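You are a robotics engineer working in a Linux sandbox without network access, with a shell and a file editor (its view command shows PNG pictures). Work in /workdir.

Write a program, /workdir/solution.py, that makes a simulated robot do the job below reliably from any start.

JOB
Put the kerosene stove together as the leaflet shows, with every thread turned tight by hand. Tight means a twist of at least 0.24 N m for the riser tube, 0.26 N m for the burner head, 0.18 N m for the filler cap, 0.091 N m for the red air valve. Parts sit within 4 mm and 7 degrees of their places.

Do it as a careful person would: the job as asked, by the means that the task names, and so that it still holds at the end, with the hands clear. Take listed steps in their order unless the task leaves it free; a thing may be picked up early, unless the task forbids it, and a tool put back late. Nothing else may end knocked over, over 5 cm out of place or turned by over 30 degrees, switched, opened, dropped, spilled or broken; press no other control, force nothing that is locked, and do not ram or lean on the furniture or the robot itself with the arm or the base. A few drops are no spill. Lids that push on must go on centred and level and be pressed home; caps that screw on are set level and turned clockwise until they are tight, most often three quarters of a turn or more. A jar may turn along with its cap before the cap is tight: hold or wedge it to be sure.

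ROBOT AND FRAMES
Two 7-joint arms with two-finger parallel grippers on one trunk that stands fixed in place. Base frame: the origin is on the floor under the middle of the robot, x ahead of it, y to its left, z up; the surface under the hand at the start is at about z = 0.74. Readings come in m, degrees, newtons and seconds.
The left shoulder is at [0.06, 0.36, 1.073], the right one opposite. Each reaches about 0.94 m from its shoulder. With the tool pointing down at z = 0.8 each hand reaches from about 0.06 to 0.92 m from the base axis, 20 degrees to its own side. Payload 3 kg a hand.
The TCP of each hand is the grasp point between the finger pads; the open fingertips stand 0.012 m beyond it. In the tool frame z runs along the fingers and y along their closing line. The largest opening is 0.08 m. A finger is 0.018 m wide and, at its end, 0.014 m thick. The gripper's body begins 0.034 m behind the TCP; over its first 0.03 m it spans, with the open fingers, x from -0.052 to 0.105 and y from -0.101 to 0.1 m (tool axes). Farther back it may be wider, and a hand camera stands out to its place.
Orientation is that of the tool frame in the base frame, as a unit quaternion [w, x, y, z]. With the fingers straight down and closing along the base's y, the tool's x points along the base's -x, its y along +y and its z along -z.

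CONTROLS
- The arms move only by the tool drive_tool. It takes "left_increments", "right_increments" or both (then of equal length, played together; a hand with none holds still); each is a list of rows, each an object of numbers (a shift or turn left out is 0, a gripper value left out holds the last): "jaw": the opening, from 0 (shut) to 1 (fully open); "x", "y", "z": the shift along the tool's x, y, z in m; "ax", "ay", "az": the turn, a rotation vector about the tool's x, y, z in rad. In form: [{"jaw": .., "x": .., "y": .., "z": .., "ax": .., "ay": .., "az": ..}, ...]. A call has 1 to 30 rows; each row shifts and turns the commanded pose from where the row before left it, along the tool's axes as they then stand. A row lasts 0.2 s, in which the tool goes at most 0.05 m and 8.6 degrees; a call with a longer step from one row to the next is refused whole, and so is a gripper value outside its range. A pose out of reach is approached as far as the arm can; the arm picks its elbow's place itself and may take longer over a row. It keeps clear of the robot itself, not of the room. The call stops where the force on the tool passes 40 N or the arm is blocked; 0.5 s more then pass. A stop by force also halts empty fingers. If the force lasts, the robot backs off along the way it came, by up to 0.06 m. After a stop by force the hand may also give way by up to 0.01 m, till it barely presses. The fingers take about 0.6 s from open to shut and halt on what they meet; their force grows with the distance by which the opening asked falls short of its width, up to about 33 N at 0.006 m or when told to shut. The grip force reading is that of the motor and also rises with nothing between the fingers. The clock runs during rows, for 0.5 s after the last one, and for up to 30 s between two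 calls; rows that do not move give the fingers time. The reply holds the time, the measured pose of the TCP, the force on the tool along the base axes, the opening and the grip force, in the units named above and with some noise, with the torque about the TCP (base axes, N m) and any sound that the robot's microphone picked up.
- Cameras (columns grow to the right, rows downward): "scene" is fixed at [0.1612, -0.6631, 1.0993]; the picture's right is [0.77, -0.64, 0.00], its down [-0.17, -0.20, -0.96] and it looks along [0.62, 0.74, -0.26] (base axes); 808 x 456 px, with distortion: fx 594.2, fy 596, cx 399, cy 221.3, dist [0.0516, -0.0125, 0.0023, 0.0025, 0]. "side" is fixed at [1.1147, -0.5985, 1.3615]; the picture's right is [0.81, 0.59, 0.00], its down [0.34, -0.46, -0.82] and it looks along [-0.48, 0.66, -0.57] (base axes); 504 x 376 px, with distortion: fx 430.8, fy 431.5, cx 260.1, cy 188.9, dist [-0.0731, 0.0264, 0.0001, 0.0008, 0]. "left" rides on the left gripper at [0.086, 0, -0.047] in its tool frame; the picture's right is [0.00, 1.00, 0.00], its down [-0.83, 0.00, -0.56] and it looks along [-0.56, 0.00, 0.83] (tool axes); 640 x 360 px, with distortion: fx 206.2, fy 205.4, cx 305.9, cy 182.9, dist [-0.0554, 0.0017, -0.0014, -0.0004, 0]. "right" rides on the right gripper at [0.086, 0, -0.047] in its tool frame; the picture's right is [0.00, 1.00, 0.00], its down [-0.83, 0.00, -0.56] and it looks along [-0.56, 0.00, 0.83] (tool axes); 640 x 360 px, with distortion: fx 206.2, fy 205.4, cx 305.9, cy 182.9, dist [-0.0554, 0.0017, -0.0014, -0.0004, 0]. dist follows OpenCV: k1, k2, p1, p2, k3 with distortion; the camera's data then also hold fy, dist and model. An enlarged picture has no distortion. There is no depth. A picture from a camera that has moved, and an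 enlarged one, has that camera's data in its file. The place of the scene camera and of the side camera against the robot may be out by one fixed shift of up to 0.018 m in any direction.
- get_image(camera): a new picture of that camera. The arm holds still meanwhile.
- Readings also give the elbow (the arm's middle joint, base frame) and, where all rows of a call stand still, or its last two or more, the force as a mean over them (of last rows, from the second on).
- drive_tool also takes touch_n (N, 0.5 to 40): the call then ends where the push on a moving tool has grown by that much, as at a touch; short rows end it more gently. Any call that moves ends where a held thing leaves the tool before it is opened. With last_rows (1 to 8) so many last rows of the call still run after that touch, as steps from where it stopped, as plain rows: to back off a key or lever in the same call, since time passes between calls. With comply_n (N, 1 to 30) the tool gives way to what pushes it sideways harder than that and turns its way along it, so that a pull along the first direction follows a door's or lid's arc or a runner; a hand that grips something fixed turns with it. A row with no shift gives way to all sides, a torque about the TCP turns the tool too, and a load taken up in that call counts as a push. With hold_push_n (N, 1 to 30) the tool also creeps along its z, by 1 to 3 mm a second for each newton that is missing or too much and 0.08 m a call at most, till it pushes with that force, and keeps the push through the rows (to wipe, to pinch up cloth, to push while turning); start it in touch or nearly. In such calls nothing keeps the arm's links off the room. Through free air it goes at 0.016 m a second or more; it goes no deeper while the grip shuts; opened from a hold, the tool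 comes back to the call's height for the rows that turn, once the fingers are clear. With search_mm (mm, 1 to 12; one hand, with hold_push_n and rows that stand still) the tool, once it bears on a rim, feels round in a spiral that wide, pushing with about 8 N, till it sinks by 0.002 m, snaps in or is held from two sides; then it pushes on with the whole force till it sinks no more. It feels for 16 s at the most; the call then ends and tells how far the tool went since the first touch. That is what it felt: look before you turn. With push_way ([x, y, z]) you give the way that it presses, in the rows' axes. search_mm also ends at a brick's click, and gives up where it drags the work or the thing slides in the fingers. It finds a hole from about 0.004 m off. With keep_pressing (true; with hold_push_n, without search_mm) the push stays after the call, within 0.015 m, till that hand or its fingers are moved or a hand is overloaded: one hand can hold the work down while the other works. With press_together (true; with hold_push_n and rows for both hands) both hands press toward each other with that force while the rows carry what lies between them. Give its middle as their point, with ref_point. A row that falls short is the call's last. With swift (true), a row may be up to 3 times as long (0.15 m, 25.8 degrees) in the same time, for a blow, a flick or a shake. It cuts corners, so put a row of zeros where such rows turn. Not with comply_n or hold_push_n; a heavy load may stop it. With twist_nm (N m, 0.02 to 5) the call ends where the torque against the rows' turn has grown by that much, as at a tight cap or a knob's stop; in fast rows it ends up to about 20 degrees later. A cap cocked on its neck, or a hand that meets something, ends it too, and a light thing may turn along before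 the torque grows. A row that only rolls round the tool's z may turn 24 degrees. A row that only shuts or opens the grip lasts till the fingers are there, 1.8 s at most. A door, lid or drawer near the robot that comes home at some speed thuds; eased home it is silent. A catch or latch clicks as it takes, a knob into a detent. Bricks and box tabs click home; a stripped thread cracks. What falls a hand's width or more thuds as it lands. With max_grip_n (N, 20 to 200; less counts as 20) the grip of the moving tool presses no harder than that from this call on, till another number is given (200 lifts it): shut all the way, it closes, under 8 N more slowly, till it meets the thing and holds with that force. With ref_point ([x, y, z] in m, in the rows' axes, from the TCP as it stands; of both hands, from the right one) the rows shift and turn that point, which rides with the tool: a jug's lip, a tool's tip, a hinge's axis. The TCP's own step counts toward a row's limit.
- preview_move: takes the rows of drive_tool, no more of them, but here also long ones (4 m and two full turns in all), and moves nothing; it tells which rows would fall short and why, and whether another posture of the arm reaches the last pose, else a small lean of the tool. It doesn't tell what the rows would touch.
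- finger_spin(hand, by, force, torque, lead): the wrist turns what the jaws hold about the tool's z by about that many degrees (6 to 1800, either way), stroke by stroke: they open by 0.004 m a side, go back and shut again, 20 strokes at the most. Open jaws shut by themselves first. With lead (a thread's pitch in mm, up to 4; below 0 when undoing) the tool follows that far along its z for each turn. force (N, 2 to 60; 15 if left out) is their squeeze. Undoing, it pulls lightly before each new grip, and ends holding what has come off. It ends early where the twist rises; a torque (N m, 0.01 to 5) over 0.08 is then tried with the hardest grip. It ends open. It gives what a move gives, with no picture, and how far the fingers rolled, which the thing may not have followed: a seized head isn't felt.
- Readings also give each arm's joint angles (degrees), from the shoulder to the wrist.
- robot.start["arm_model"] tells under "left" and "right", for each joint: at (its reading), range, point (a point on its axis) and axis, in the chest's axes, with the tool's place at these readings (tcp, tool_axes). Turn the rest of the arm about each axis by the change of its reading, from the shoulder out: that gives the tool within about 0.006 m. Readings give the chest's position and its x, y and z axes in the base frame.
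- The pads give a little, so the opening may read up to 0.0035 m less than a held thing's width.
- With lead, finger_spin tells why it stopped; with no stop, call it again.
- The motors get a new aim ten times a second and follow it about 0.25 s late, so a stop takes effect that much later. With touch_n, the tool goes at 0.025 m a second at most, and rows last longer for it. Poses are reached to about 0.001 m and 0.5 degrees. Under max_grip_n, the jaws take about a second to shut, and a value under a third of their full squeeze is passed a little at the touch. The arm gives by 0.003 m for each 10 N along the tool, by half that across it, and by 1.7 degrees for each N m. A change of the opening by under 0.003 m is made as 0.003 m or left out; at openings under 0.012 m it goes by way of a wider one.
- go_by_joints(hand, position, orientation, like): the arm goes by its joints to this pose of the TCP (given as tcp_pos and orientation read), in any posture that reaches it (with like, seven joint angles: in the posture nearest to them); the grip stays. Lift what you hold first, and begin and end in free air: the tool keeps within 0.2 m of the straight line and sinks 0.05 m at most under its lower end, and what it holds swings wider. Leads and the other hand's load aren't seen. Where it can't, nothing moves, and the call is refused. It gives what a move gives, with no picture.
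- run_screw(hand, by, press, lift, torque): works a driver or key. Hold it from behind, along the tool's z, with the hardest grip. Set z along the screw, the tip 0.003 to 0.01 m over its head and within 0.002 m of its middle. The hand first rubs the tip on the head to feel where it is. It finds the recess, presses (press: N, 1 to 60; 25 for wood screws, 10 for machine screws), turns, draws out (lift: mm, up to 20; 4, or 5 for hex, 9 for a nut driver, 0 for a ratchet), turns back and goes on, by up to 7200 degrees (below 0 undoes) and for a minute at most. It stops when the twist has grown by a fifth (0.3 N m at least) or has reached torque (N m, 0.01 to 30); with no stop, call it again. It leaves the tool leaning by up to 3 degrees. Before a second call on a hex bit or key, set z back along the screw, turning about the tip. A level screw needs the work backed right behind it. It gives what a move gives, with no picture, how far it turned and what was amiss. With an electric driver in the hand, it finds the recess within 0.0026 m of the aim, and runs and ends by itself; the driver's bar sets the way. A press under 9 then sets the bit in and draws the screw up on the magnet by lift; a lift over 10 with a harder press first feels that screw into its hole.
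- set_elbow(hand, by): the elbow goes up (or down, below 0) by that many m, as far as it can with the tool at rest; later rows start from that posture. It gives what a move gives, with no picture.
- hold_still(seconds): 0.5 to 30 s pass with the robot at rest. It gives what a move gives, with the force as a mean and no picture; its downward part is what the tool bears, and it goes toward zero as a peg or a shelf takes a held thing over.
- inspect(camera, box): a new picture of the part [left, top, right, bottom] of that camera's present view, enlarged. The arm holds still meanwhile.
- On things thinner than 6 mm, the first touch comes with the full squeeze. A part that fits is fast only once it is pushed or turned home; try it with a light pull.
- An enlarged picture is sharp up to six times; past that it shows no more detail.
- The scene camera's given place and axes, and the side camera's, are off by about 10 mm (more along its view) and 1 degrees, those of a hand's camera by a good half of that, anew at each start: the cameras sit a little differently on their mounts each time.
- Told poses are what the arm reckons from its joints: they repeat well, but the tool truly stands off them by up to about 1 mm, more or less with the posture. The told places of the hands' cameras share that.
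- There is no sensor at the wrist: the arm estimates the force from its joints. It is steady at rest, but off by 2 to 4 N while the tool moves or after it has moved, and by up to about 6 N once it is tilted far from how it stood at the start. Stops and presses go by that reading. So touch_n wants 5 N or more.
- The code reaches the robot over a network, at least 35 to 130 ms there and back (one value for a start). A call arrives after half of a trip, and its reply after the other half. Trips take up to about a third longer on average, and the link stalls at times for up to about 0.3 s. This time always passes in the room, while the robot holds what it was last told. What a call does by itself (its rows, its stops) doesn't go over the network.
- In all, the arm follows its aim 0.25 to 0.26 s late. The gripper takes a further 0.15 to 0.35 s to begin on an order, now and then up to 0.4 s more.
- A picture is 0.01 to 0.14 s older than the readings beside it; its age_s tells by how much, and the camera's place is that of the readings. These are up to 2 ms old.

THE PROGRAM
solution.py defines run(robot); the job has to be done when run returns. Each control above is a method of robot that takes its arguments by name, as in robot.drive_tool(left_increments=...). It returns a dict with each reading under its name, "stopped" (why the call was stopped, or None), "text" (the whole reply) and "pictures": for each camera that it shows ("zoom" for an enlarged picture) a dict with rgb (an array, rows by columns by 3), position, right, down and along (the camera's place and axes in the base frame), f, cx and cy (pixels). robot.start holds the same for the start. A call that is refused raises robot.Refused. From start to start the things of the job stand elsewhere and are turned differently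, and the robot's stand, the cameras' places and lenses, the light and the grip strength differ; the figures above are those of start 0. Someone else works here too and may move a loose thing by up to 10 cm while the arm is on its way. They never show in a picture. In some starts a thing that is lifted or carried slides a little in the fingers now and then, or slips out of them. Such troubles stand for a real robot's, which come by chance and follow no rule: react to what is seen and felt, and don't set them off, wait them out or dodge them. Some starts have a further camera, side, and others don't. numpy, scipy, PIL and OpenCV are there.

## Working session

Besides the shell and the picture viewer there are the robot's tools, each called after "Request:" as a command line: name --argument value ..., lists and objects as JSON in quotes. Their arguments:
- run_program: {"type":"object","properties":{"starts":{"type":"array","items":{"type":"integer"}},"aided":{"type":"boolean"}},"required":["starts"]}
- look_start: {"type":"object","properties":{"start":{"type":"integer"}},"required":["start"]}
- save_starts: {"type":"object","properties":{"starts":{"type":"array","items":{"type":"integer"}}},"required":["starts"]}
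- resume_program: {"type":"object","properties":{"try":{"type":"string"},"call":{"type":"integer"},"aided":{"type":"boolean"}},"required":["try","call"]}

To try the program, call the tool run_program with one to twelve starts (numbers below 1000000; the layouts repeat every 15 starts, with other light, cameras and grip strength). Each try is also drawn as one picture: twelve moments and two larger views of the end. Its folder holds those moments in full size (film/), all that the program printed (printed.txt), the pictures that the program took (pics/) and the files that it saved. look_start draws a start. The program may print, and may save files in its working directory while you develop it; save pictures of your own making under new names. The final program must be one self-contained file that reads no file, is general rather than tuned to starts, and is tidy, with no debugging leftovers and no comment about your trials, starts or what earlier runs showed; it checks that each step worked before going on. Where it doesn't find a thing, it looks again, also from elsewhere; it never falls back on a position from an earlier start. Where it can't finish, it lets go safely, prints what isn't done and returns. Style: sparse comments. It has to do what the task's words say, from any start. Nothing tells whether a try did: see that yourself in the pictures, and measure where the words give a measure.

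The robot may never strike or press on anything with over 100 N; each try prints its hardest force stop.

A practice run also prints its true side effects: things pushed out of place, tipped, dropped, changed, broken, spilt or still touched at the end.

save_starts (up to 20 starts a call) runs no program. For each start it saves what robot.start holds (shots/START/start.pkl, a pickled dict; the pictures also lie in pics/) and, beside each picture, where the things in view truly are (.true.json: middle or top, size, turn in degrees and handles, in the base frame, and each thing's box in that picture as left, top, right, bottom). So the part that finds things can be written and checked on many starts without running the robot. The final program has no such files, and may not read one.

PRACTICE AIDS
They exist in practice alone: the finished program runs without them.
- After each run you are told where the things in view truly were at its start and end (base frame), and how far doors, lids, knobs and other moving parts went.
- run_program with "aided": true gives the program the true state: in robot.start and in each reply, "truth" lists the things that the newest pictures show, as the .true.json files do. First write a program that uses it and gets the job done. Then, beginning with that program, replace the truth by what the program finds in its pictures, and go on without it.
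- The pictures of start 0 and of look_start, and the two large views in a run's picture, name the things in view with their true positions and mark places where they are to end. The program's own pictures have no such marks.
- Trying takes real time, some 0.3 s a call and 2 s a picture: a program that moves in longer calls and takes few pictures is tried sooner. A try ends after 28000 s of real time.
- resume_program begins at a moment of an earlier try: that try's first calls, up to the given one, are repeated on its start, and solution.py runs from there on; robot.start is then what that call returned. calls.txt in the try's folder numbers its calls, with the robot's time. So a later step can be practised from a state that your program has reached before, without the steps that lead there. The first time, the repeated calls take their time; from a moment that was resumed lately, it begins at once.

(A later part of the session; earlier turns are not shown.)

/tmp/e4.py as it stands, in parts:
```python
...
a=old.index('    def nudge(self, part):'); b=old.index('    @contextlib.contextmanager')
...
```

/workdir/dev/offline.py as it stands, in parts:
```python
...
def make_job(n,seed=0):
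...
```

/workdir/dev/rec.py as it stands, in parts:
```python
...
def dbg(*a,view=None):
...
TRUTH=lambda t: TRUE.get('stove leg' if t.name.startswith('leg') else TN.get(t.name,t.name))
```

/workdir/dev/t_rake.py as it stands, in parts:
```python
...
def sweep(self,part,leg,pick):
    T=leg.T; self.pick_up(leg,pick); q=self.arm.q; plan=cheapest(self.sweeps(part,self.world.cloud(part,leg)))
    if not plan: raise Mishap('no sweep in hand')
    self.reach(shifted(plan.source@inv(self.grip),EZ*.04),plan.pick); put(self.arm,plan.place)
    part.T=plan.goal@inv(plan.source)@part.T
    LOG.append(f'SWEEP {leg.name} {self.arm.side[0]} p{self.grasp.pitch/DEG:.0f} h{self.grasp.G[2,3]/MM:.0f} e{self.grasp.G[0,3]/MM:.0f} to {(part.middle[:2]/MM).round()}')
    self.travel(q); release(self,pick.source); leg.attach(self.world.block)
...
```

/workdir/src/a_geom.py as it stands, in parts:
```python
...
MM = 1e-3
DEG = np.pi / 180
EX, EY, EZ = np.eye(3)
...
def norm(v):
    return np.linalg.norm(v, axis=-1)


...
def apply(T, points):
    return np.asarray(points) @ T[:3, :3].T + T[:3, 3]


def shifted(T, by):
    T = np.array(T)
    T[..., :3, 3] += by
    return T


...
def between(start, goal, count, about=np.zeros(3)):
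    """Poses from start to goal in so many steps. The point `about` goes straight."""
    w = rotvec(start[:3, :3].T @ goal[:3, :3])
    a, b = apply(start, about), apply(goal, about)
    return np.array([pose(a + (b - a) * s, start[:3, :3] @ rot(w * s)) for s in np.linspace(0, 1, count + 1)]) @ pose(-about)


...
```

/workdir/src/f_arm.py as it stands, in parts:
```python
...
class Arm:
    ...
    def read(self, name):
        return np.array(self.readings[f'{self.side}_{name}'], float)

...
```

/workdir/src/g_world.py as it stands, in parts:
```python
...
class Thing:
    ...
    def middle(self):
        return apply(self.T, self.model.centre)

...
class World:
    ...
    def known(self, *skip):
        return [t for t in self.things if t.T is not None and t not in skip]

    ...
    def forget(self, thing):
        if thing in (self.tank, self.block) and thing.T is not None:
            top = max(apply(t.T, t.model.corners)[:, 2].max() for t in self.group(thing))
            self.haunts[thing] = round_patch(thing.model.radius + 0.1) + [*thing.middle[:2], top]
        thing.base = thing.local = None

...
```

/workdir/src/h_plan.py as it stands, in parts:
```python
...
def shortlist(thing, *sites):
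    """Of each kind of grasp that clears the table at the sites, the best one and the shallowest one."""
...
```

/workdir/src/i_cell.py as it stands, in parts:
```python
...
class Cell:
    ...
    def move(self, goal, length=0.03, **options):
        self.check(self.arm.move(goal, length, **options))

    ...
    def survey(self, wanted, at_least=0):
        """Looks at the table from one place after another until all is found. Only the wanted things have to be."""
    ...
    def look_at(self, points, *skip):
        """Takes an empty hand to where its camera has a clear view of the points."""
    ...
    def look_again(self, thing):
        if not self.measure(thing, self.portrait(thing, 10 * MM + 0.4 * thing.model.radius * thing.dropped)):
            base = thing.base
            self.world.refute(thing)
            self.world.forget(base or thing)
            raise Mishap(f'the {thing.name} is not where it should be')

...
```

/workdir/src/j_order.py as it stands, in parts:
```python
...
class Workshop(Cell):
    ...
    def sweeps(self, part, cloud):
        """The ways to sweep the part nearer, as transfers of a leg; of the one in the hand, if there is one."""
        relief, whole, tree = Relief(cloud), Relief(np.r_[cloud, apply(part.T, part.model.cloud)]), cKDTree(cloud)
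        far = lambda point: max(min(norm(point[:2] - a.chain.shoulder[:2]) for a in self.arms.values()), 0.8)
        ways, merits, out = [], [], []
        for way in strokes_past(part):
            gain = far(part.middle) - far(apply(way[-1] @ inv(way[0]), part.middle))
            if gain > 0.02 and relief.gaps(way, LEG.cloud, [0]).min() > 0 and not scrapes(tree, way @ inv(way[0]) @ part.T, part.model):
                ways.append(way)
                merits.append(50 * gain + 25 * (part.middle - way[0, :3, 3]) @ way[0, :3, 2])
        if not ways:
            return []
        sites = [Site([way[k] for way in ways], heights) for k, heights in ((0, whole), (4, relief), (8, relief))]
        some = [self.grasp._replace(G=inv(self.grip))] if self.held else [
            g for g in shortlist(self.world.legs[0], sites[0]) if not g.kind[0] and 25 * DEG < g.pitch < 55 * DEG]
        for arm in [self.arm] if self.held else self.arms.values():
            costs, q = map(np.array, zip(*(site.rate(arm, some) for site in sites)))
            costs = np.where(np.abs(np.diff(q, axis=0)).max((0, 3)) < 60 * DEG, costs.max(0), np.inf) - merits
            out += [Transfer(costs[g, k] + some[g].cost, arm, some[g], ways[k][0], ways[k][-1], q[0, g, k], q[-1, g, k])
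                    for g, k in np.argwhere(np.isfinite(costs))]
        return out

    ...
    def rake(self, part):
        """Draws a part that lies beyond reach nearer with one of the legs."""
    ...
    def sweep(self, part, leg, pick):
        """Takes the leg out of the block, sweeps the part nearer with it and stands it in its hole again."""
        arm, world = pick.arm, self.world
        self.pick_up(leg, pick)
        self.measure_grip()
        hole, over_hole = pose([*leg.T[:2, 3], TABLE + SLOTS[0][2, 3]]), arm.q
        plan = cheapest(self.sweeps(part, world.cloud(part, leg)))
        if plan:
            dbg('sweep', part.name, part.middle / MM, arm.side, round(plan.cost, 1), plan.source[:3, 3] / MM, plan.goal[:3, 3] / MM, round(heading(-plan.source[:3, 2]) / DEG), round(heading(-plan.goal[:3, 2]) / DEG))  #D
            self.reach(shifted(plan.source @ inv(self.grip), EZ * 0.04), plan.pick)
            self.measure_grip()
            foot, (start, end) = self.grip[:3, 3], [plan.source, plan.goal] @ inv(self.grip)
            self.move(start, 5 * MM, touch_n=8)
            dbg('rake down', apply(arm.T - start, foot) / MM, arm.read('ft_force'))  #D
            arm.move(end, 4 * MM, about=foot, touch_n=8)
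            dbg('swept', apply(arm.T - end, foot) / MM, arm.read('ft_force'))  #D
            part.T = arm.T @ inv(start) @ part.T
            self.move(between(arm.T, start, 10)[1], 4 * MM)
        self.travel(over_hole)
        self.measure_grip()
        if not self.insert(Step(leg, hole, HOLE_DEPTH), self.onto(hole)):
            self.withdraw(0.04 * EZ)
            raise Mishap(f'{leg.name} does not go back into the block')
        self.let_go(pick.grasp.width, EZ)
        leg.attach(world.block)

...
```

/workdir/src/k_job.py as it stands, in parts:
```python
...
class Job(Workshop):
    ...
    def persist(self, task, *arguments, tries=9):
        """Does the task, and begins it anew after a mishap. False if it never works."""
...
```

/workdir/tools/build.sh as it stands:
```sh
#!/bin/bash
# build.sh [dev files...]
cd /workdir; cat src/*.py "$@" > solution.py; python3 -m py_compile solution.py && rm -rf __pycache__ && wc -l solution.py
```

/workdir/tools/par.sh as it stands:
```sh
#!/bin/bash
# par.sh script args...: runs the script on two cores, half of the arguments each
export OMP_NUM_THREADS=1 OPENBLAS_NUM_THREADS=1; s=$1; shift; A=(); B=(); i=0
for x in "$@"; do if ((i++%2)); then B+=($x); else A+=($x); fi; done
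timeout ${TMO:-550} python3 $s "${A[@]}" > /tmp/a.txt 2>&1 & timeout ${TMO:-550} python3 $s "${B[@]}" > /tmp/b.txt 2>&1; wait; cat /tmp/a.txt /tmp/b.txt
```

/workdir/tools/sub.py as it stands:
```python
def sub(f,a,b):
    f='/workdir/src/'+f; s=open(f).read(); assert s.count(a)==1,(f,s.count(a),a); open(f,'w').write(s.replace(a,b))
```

```bash
cd /workdir && python3 - <<'E'
exec(open('tools/sub.py').read())
sub('j_order.py',"""            self.move(between(arm.T, start, 10)[1], 4 * MM)
""","""            self.move(between(arm.T, start, 10)[1], 4 * MM)
            self.move(shifted(arm.T, EZ * 0.04), 0.01)
""")
sub('j_order.py',"""            g for g in shortlist(self.world.legs[0], sites[0]) if not g.kind[0] and 25 * DEG < g.pitch < 55 * DEG]""",
"""            g for g in shortlist(self.world.legs[0], sites[0]) if not g.kind[0] and 25 * DEG < g.pitch < 55 * DEG and abs(g.G[0, 3]) < 6 * MM]""")
E
sed -i 's/put(self.arm,plan.place)$/put(self.arm,plan.place); self.arm.move(shifted(self.arm.T,EZ*.04))/' dev/t_rake.py
TMO=500 tools/par.sh dev/t_rake.py $(seq 0 19)
```

```text
ok    0 r87 strainer at [989. 230.] far 938 gap 90 tilt 0 14s shift block [819, -395] [819, -185] 15 [inner flame cap]; relay inner flame cap r1.6 to [0.6  0.14] tilt 0; SWEEP leg 1 l p40 h131 e-2 to [879. 171.]; shift block [819, -185] [819, -395] -15 []
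ok    2 r89 air valve at [947.   7.] far 954 gap 21 tilt 90 54s make way air valve [tank]; shift tank [743, 116] [773, 341] 0 [pan ring]; relay pan ring l3.2 to [0.72 0.57] tilt 0; SWEEP leg 1 l p40 h131 e-2 to [883. -57.]; make way air valve [block]; shift block [821, -198] [911, -438] -35 [burner head]; relay burner head r2.8 to [0.68 0.02] tilt 57; SWEEP leg 3 r p40 h131 e-2 to [837. -54.]; push; make way air valve [spirit cup]; relay spirit cup r1.5 to [0.63 0.18] tilt 0; relay air valve r4.1 to [ 0.72 -0.13] tilt 90; (air valve 2.1/-80); shift block [911, -438] [821, -198] 35 []
ok    4 r91 riser tube at [ 967. -199.] far 921 gap 29 tilt 0 16s make way riser tube [block]; shift block [812, -313] [662, -478] 0 []; SWEEP leg 3 r p40 h131 e-2 to [ 931. -163.]; make way riser tube [burner head]; relay burner head r1.7 to [0.63 0.21] tilt 0; (riser tube 2.5/-40); shift block [662, -478] [812, -313] 0 []
ok    6 r93 burner head at [ 959. -225.] far 909 gap 80 tilt 137 35s relay burner head r22.2 to [ 0.63 -0.11] tilt 137; relay burner head r3.9 to [ 0.67 -0.17] tilt 67
ok    8 r95 outer flame cap at [ 940. -132.] far 909 gap 4 tilt 90 7s make way outer flame cap [tank]; shift tank [673, -48] [748, 162] 0 []; SWEEP leg 3 r p40 h131 e-2 to [ 865. -229.]; make way outer flame cap [block]; shift block [795, -339] [795, -399] 0 []; shift block [795, -399] [795, -339] 0 []
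ok    10 r97 strainer at [1005. -334.] far 946 gap 176 tilt 90 21s make way strainer [burner head]; relay burner head r1.1 to [ 0.72 -0.14] tilt 0; SWEEP leg 1 r p40 h131 e-2 to [ 942. -433.]; relay strainer r3.9 to [ 0.78 -0.36] tilt 76; (strainer 1.6/30)
ok    12 r87 spirit cup at [ 960. -415.] far 901 gap 86 tilt 0 15s make way spirit cup [block]; shift block [819, -395] [819, -275] -15 []; SWEEP leg 1 r p40 h131 e-2 to [ 869. -339.]; make way spirit cup [block]; shift block [819, -275] [789, -275] -15 []; shift block [789, -275] [819, -395] 30 []
ok    14 r89 inner flame cap at [ 991. -211.] far 943 gap 48 tilt 90 11s make way inner flame cap [block]; shift block [821, -198] [776, -123] 0 []; SWEEP leg 3 r p40 h131 e-2 to [ 881. -152.]; make way inner flame cap [block]; shift block [776, -123] [791, -348] 0 []; (inner flame cap 2.7/70); shift block [791, -348] [821, -198] 0 []
ok    16 r91 wind guard at [ 962. -155.] far 925 gap 16 tilt 90 8s make way wind guard [tank]; shift tank [676, -5] [706, 115] 0 []; SWEEP leg 3 r p40 h131 e-2 to [ 888. -257.]; make way wind guard [block]; shift block [814, -313] [709, -298] 0 []; (wind guard 1.8/70); shift block [709, -298] [812, -313] 0 []
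ok    18 r93 filler cap at [944.  74.] far 929 gap 38 tilt 90 21s make way filler cap [tank]; shift tank [786, 178] [816, 283] -35 []; SWEEP leg 1 l p40 h131 e-2 to [904. 193.]; make way filler cap [tank]; shift tank [816, 283] [681, 268] 0 []; relay filler cap l4.3 to [0.72 0.03] tilt 90
ok    1 r88 filler cap at [956. 260.] far 902 gap 20 tilt 149 14s relay filler cap l21.7 to [0.78 0.44] tilt 149; relay filler cap l3.6 to [0.72 0.45] tilt 90
FAIL  3 r90 plunger at [ 957. -155.] far 920 gap 11 tilt 80 7s MISHAP the plunger cannot be reached; MISHAP the plunger cannot be reached
ok    5 r92 spirit cup at [ 974. -451.] far 919 gap 101 tilt 90 8s push; make way spirit cup [wind guard]; relay wind guard r0.7 to [ 0.64 -0.51] tilt 0; relay spirit cup r8.5 to [ 0.78 -0.43] tilt 90
ok    7 r94 inner flame cap at [969. 218.] far 920 gap 4 tilt 180 10s make way inner flame cap [outer flame cap]; relay outer flame cap l0.8 to [0.7  0.48] tilt 0; SWEEP leg 1 l p50 h137 e-2 to [933. 338.]; relay inner flame cap l6.5 to [0.72 0.35] tilt 100; (inner flame cap 2.1/50)
ok    9 r96 wind guard at [979. 232.] far 928 gap 62 tilt 90 7s push; push; push; relay wind guard l3.4 to [0.78 0.43] tilt 90
ok    11 r98 filler cap at [956.  30.] far 955 gap 25 tilt 90 26s make way filler cap [tank]; shift tank [726, -10] [756, 260] 0 [riser tube, pan ring]; relay riser tube l0.6 to [0.72 0.55] tilt 0; relay pan ring l3.2 to [0.8  0.45] tilt 0; SWEEP leg 1 l p40 h131 e-2 to [918. 142.]; push; make way filler cap [tank]; shift tank [756, 260] [756, 65] 0 []; relay filler cap l7.7 to [0.62 0.24] tilt 90
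ok    13 r88 burner head at [ 990. -434.] far 933 gap 110 tilt 57 11s SWEEP leg 3 r p40 h131 e-2 to [ 894. -353.]; make way burner head [block]; shift block [823, -295] [778, -190] -35 []; (burner head 1.6/40); shift block [778, -190] [823, -295] 35 []
ok    15 r90 outer flame cap at [ 963. -383.] far 903 gap 85 tilt 0 8s SWEEP leg 1 r p40 h131 e-2 to [ 896. -329.]; make way outer flame cap [block]; shift block [827, -272] [827, -137] 0 []; shift block [827, -137] [826, -272] 0 []
ok    17 r92 strainer at [ 993. -371.] far 933 gap 102 tilt 180 24s make way strainer [wind guard]; relay wind guard r1.2 to [0.63 0.28] tilt 0; SWEEP leg 3 r p40 h131 e-2 to [ 970. -284.]; SWEEP leg 3 r p40 h131 e-2 to [ 934. -249.]; make way strainer [block]; shift block [860, -177] [830, -87] 0 []; relay strainer r6.9 to [ 0.78 -0.37] tilt 110; (strainer 1.9/50); shift block [830, -87] [860, -177] 0 []
ok    19 r94 air valve at [934.  75.] far 919 gap 43 tilt 0 13s make way air valve [outer flame cap]; relay outer flame cap l0.8 to [0.75 0.57] tilt 0; SWEEP leg 1 l p40 h131 e-2 to [813.  44.]; (air valve 4.5/-10)
```

```bash
cd /workdir && cat > dev/s_rake.py <<'E'
# dev: forces the rake on the farthest parts
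def run(robot):
    job=Job(robot); w=job.world
    for arm in job.arms.values(): job.persist(arm.calibrate,tries=3)
    job.persist(job.survey,w.things,4,tries=2)
    far=lambda t: min(norm(t.middle[:2]-a.chain.shoulder[:2]) for a in job.arms.values())
    loose=sorted((t for t in w.known() if t in job.steps and not t.base and t is not w.ring),key=lambda t:-far(t))
    dbg('FAR',[(t.name,round(far(t)/MM)) for t in loose])
    def force(part):
        job.survey([part]); job.look_at(apply(part.T,part.model.corners),part); job.look_again(part); dbg('BEFORE',part.name,part.middle/MM,round(far(part)/MM),TRUTH(part))
        try: job.rake(part)
        finally: part.dropped=True; w.forget(part)
        job.survey([part]); dbg('AFTER',part.name,part.middle/MM,round(far(part)/MM),TRUTH(part))
    for part in loose[:2]:
        if far(part)>0.825: job.persist(force,part,tries=1)
    job.persist(job.return_block,tries=2); job.persist(job.park)
E
tools/build.sh dev/rec.py dev/probe.py dev/s_rake.py
python3 - <<'E'
exec(open('/workdir/dev/offline.py').read())
for n in range(15):
    job=make_job(n); w=job.world
    far=lambda t: min(norm(t.middle[:2]-a.chain.shoulder[:2]) for a in job.arms.values())
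    loose=sorted((t for t in w.known() if t in job.steps and not t.base and t is not w.ring),key=lambda t:-far(t))
    print(n,[(t.name,round(far(t)/MM)) for t in loose[:3]])
E
tail -5 runs/036_start121/calls.txt | cut -c1-250
```

```text
2732 solution.py
0 [('plunger', 880), ('spirit cup', 825), ('outer flame cap', 793)]
1 [('burner head', 830), ('spirit cup', 819), ('filler cap', 818)]
2 [('air valve', 796), ('wind guard', 789), ('outer flame cap', 755)]
3 [('plunger', 876), ('burner head', 874), ('inner flame cap', 760)]
4 [('burner head', 897), ('filler cap', 818), ('outer flame cap', 799)]
5 [('outer flame cap', 880), ('filler cap', 865), ('inner flame cap', 773)]
6 [('plunger', 891), ('inner flame cap', 830), ('filler cap', 805)]
7 [('burner head', 894), ('outer flame cap', 727), ('plunger', 705)]
8 [('plunger', 860), ('burner head', 850), ('wind guard', 843)]
9 [('burner head', 891), ('plunger', 858), ('filler cap', 793)]
10 [('inner flame cap', 872), ('riser tube', 818), ('wind guard', 801)]
11 [('outer flame cap', 870), ('inner flame cap', 800), ('filler cap', 695)]
12 [('burner head', 897), ('inner flame cap', 859), ('air valve', 802)]
13 [('plunger', 879), ('outer flame cap', 868), ('inner flame cap', 699)]
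14 [('plunger', 837), ('burner head', 819), ('spirit cup', 776)]
560 924.1 s go_by_joints
561 925.9 s go_by_joints
562 928.4 s go_by_joints
563 930.2 s go_by_joints
564 931.8 s go_by_joints
```

Request:
run_program --starts '[18,20,54,55,57,58]' --aided true

```text
start 18: the program ran to its end; ended at 537 s after 301 calls; force stops 0; side effects: none; picture: runs/037_start18/film.png
truly, at the start (base frame, m): stove tank middle [0.812, 0.169, 0.798], turned -13.0 degrees; fuel strainer middle [0.62, 0.252, 0.751], turned -51.0 degrees; pump plunger middle [0.861, 0.006, 0.772], turned -130.0 degrees; copper spirit cup middle [0.616, -0.074, 0.746], turned -108.0 degrees; inner flame cap middle [0.82, -0.404, 0.747], turned -100.0 degrees; outer flame cap middle [0.627, 0.007, 0.753], turned 139.0 degrees; wind guard middle [0.734, -0.06, 0.757], turned -43.0 degrees; stove leg middle [0.82, -0.095, 0.828], turned -90.0 degrees; stove leg middle [0.82, -0.14, 0.828], turned -90.0 degrees; stove leg middle [0.82, -0.185, 0.828], turned -90.0 degrees; pan ring middle [0.78, 0.455, 0.747], turned 43.0 degrees; filler cap middle [0.674, 0.069, 0.756], turned 174.0 degrees; red air valve middle [0.602, 0.097, 0.746], turned 92.0 degrees; riser tube middle [0.709, -0.296, 0.753], turned -180.0 degrees; burner head middle [0.9, -0.12, 0.77], turned -82.0 degrees; parts block middle [0.82, -0.195, 0.753], turned -90.0 degrees
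truly, at the end (base frame, m): stove tank middle [0.812, 0.169, 0.798], turned -13.0 degrees; fuel strainer middle [0.62, 0.252, 0.751], turned -51.0 degrees; pump plunger middle [0.845, 0.069, 0.772], turned -121.0 degrees; copper spirit cup middle [0.616, -0.074, 0.746], turned -108.0 degrees; inner flame cap middle [0.82, -0.404, 0.747], turned -100.0 degrees; outer flame cap middle [0.627, 0.007, 0.753], turned 139.0 degrees; wind guard middle [0.721, -0.404, 0.757], turned 47.0 degrees; stove leg middle [0.819, -0.088, 0.828], turned -99.0 degrees; stove leg middle [0.819, -0.133, 0.828], turned -95.0 degrees; stove leg middle [0.827, -0.178, 0.828], turned -89.0 degrees; pan ring middle [0.78, 0.455, 0.747], turned 43.0 degrees; filler cap middle [0.674, 0.069, 0.756], turned 174.0 degrees; red air valve middle [0.602, 0.097, 0.746], turned 92.0 degrees; riser tube middle [0.709, -0.296, 0.753], turned -180.0 degrees; burner head middle [0.631, -0.225, 0.764], turned -55.0 degrees

start 20: the program ran to its end; ended at 434 s after 242 calls; force stops 0; side effects: none; picture: runs/037_start20/film.png
truly, at the start (base frame, m): stove tank middle [0.69, -0.045, 0.798], turned -2.0 degrees; fuel strainer middle [0.642, 0.355, 0.751], turned 36.0 degrees; pump plunger middle [0.706, -0.397, 0.772], turned -104.0 degrees; copper spirit cup middle [0.59, -0.199, 0.746], turned -43.0 degrees; inner flame cap middle [0.807, -0.16, 0.747], turned -90.0 degrees; outer flame cap middle [0.906, -0.118, 0.753], turned 154.0 degrees; wind guard middle [0.61, -0.391, 0.757], turned 67.0 degrees; stove leg middle [0.8, -0.238, 0.828], turned -93.0 degrees; stove leg middle [0.797, -0.283, 0.828], turned -93.0 degrees; stove leg middle [0.795, -0.328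, 0.828], turned -93.0 degrees; pan ring middle [0.836, 0.347, 0.747], turned -11.0 degrees; filler cap middle [0.861, 0.035, 0.756], turned -93.0 degrees; red air valve middle [0.567, 0.336, 0.746], turned -75.0 degrees; riser tube middle [0.715, -0.27, 0.753], turned 10.0 degrees; burner head middle [0.803, -0.481, 0.77], turned 79.0 degrees; parts block middle [0.795, -0.338, 0.753], turned -93.0 degrees
truly, at the end (base frame, m): stove tank middle [0.71, 0.165, 0.798], turned 13.0 degrees; fuel strainer middle [0.642, 0.355, 0.751], turned 36.0 degrees; pump plunger middle [0.706, -0.397, 0.772], turned -104.0 degrees; copper spirit cup middle [0.59, -0.199, 0.746], turned -43.0 degrees; inner flame cap middle [0.807, -0.16, 0.747], turned -90.0 degrees; outer flame cap middle [0.865, -0.191, 0.753], turned 166.0 degrees; wind guard middle [0.61, -0.391, 0.757], turned 67.0 degrees; stove leg middle [0.8, -0.238, 0.828], turned -93.0 degrees; stove leg middle [0.798, -0.283, 0.828], turned -93.0 degrees; stove leg middle [0.796, -0.328, 0.828], turned -90.0 degrees; pan ring middle [0.836, 0.347, 0.747], turned -11.0 degrees; filler cap middle [0.8, 0.094, 0.756], turned -90.0 degrees; red air valve middle [0.567, 0.336, 0.746], turned -75.0 degrees; riser tube middle [0.715, -0.27, 0.753], turned 10.0 degrees; burner head middle [0.804, -0.481, 0.77], turned 78.0 degrees

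start 54: the program ran to its end; ended at 613 s after 346 calls; force stops 0; side effects: none; picture: runs/037_start54/film.png
truly, at the start (base frame, m): stove tank middle [0.658, 0.142, 0.798], turned 176.0 degrees; fuel strainer middle [0.605, 0.566, 0.751], turned 168.0 degrees; pump plunger middle [0.885, -0.126, 0.772], turned -78.0 degrees; copper spirit cup middle [0.804, 0.128, 0.746], turned -17.0 degrees; inner flame cap middle [0.681, -0.023, 0.747], turned -36.0 degrees; outer flame cap middle [0.618, -0.009, 0.753], turned -108.0 degrees; wind guard middle [0.688, -0.204, 0.757], turned 95.0 degrees; stove leg middle [0.811, -0.007, 0.828], turned -98.0 degrees; stove leg middle [0.805, -0.052, 0.828], turned -98.0 degrees; stove leg middle [0.799, -0.096, 0.828], turned -98.0 degrees; pan ring middle [0.802, 0.556, 0.747], turned 87.0 degrees; filler cap middle [0.841, 0.224, 0.756], turned -171.0 degrees; red air valve middle [0.614, 0.318, 0.746], turned -146.0 degrees; riser tube middle [0.762, 0.296, 0.753], turned 23.0 degrees; burner head middle [0.904, 0.073, 0.77], turned -38.0 degrees; parts block middle [0.798, -0.106, 0.753], turned -98.0 degrees
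truly, at the end (base frame, m): stove tank middle [0.658, 0.142, 0.798], turned 176.0 degrees; fuel strainer middle [0.605, 0.566, 0.751], turned 168.0 degrees; pump plunger middle [0.781, -0.315, 0.772], turned -121.0 degrees; copper spirit cup middle [0.804, 0.129, 0.746], turned -17.0 degrees; inner flame cap middle [0.681, -0.023, 0.747], turned -36.0 degrees; outer flame cap middle [0.618, -0.009, 0.753], turned -108.0 degrees; wind guard middle [0.704, 0.375, 0.757], turned 50.0 degrees; stove leg middle [0.817, -0.008, 0.828], turned -96.0 degrees; stove leg middle [0.811, -0.053, 0.828], turned -98.0 degrees; stove leg middle [0.809, -0.103, 0.828], turned -86.0 degrees; pan ring middle [0.802, 0.556, 0.747], turned 87.0 degrees; filler cap middle [0.628, -0.104, 0.756], turned 160.0 degrees; red air valve middle [0.614, 0.318, 0.746], turned -146.0 degrees; riser tube middle [0.762, 0.296, 0.753], turned 23.0 degrees; burner head middle [0.816, 0.08, 0.764], turned 12.0 degrees

start 55: the program ran to its end; ended at 236 s after 152 calls; force stops 0; side effects: none; picture: runs/037_start55/film.png
truly, at the start (base frame, m): stove tank middle [0.704, 0.174, 0.798], turned 97.0 degrees; fuel strainer middle [0.664, -0.056, 0.751], turned -69.0 degrees; pump plunger middle [0.779, -0.201, 0.772], turned -77.0 degrees; copper spirit cup middle [0.63, 0.007, 0.746], turned -162.0 degrees; inner flame cap middle [0.889, -0.09, 0.747], turned 23.0 degrees; outer flame cap middle [0.631, -0.213, 0.753], turned 141.0 degrees; wind guard middle [0.776, -0.002, 0.757], turned 105.0 degrees; stove leg middle [0.82, -0.095, 0.828], turned -90.0 degrees; stove leg middle [0.82, -0.14, 0.828], turned -90.0 degrees; stove leg middle [0.82, -0.185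, 0.828], turned -90.0 degrees; pan ring middle [0.809, 0.469, 0.747], turned 152.0 degrees; filler cap middle [0.641, 0.335, 0.756], turned -171.0 degrees; red air valve middle [0.601, 0.42, 0.746], turned 120.0 degrees; riser tube middle [0.865, 0.214, 0.753], turned 51.0 degrees; burner head middle [0.72, -0.345, 0.77], turned 157.0 degrees; parts block middle [0.82, -0.195, 0.753], turned -90.0 degrees
truly, at the end (base frame, m): stove tank middle [0.704, 0.174, 0.798], turned 97.0 degrees; fuel strainer middle [0.664, -0.056, 0.751], turned -69.0 degrees; pump plunger middle [0.706, -0.149, 0.772], turned 13.0 degrees; copper spirit cup middle [0.63, 0.007, 0.746], turned -162.0 degrees; inner flame cap middle [0.889, -0.09, 0.747], turned 23.0 degrees; outer flame cap middle [0.631, -0.213, 0.753], turned 141.0 degrees; wind guard middle [0.776, -0.002, 0.757], turned 105.0 degrees; stove leg middle [0.817, -0.102, 0.828], turned -71.0 degrees; stove leg middle [0.817, -0.142, 0.828], turned -84.0 degrees; stove leg middle [0.823, -0.187, 0.828], turned -84.0 degrees; pan ring middle [0.809, 0.469, 0.747], turned 152.0 degrees; filler cap middle [0.641, 0.335, 0.756], turned -171.0 degrees; red air valve middle [0.601, 0.42, 0.746], turned 120.0 degrees; riser tube middle [0.865, 0.214, 0.753], turned 51.0 degrees; burner head middle [0.72, -0.345, 0.77], turned 157.0 degrees
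Mishap: the inner flame cap cannot be reached.

start 57: the program ran to its end; ended at 316 s after 185 calls; force stops 0; side effects: none; picture: runs/037_start57/film.png
truly, at the start (base frame, m): stove tank middle [0.663, -0.158, 0.798], turned 96.0 degrees; fuel strainer middle [0.711, -0.029, 0.751], turned -63.0 degrees; pump plunger middle [0.805, -0.156, 0.772], turned -23.0 degrees; copper spirit cup middle [0.587, -0.339, 0.746], turned 98.0 degrees; inner flame cap middle [0.878, -0.097, 0.747], turned 131.0 degrees; outer flame cap middle [0.687, -0.404, 0.753], turned 26.0 degrees; wind guard middle [0.697, -0.56, 0.757], turned -79.0 degrees; stove leg middle [0.819, -0.293, 0.828], turned -90.0 degrees; stove leg middle [0.819, -0.338, 0.828], turned -90.0 degrees; stove leg middle [0.819, -0.383, 0.828], turned -90.0 degrees; pan ring middle [0.697, 0.257, 0.747], turned 79.0 degrees; filler cap middle [0.617, 0.063, 0.756], turned -1.0 degrees; red air valve middle [0.826, 0.122, 0.746], turned 100.0 degrees; riser tube middle [0.663, -0.323, 0.753], turned 152.0 degrees; burner head middle [0.956, -0.391, 0.77], turned -49.0 degrees
truly, at the end (base frame, m): stove tank middle [0.663, -0.158, 0.798], turned 96.0 degrees; fuel strainer middle [0.711, -0.029, 0.751], turned -63.0 degrees; pump plunger middle [0.805, -0.156, 0.772], turned -23.0 degrees; copper spirit cup middle [0.587, -0.339, 0.746], turned 98.0 degrees; inner flame cap middle [0.878, -0.097, 0.747], turned 131.0 degrees; outer flame cap middle [0.687, -0.404, 0.753], turned 26.0 degrees; wind guard middle [0.697, -0.56, 0.757], turned -79.0 degrees; stove leg middle [0.816, -0.289, 0.828], turned -88.0 degrees; stove leg middle [0.821, -0.338, 0.828], turned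 -90.0 degrees; stove leg middle [0.818, -0.388, 0.828], turned -84.0 degrees; pan ring middle [0.697, 0.257, 0.747], turned 79.0 degrees; filler cap middle [0.617, 0.063, 0.756], turned -1.0 degrees; red air valve middle [0.826, 0.122, 0.746], turned 100.0 degrees; riser tube middle [0.663, -0.323, 0.753], turned 152.0 degrees; burner head middle [0.901, -0.341, 0.764], turned -71.0 degrees
Mishap: the inner flame cap is not where it should be.

start 58: the program ran to its end; ended at 344 s after 209 calls; force stops 0; side effects: none; picture: runs/037_start58/film.png
truly, at the start (base frame, m): stove tank middle [0.729, 0.013, 0.798], turned -1.0 degrees; fuel strainer middle [0.595, 0.378, 0.751], turned -62.0 degrees; pump plunger middle [0.884, -0.054, 0.772], turned 16.0 degrees; copper spirit cup middle [0.591, -0.031, 0.746], turned -172.0 degrees; inner flame cap middle [0.716, -0.12, 0.747], turned 173.0 degrees; outer flame cap middle [0.923, -0.266, 0.753], turned -26.0 degrees; wind guard middle [0.634, -0.299, 0.757], turned -151.0 degrees; stove leg middle [0.82, -0.195, 0.828], turned -90.0 degrees; stove leg middle [0.82, -0.24, 0.828], turned -90.0 degrees; stove leg middle [0.82, -0.285, 0.828], turned -90.0 degrees; pan ring middle [0.811, 0.255, 0.747], turned -28.0 degrees; filler cap middle [0.651, 0.329, 0.756], turned -34.0 degrees; red air valve middle [0.602, 0.238, 0.746], turned -28.0 degrees; riser tube middle [0.604, -0.193, 0.753], turned 109.0 degrees; burner head middle [0.743, -0.3, 0.77], turned 151.0 degrees
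truly, at the end (base frame, m): stove tank middle [0.729, 0.013, 0.798], turned -1.0 degrees; fuel strainer middle [0.595, 0.378, 0.751], turned -62.0 degrees; pump plunger middle [0.884, -0.054, 0.772], turned 16.0 degrees; copper spirit cup middle [0.591, -0.031, 0.746], turned -172.0 degrees; inner flame cap middle [0.716, -0.12, 0.747], turned 173.0 degrees; outer flame cap middle [0.923, -0.266, 0.753], turned -26.0 degrees; wind guard middle [0.634, -0.299, 0.757], turned -151.0 degrees; stove leg middle [0.818, -0.192, 0.828], turned -95.0 degrees; stove leg middle [0.818, -0.237, 0.828], turned -91.0 degrees; stove leg middle [0.818, -0.282, 0.828], turned -92.0 degrees; pan ring middle [0.873, 0.317, 0.747], turned -27.0 degrees; filler cap middle [0.651, 0.329, 0.756], turned -34.0 degrees; red air valve middle [0.602, 0.238, 0.746], turned -28.0 degrees; riser tube middle [0.604, -0.193, 0.753], turned 109.0 degrees; burner head middle [0.691, -0.571, 0.77], turned -134.0 degrees
Mishap: the grip on the pan ring failed.
Mishap: the grip on the leg 3 failed.
```

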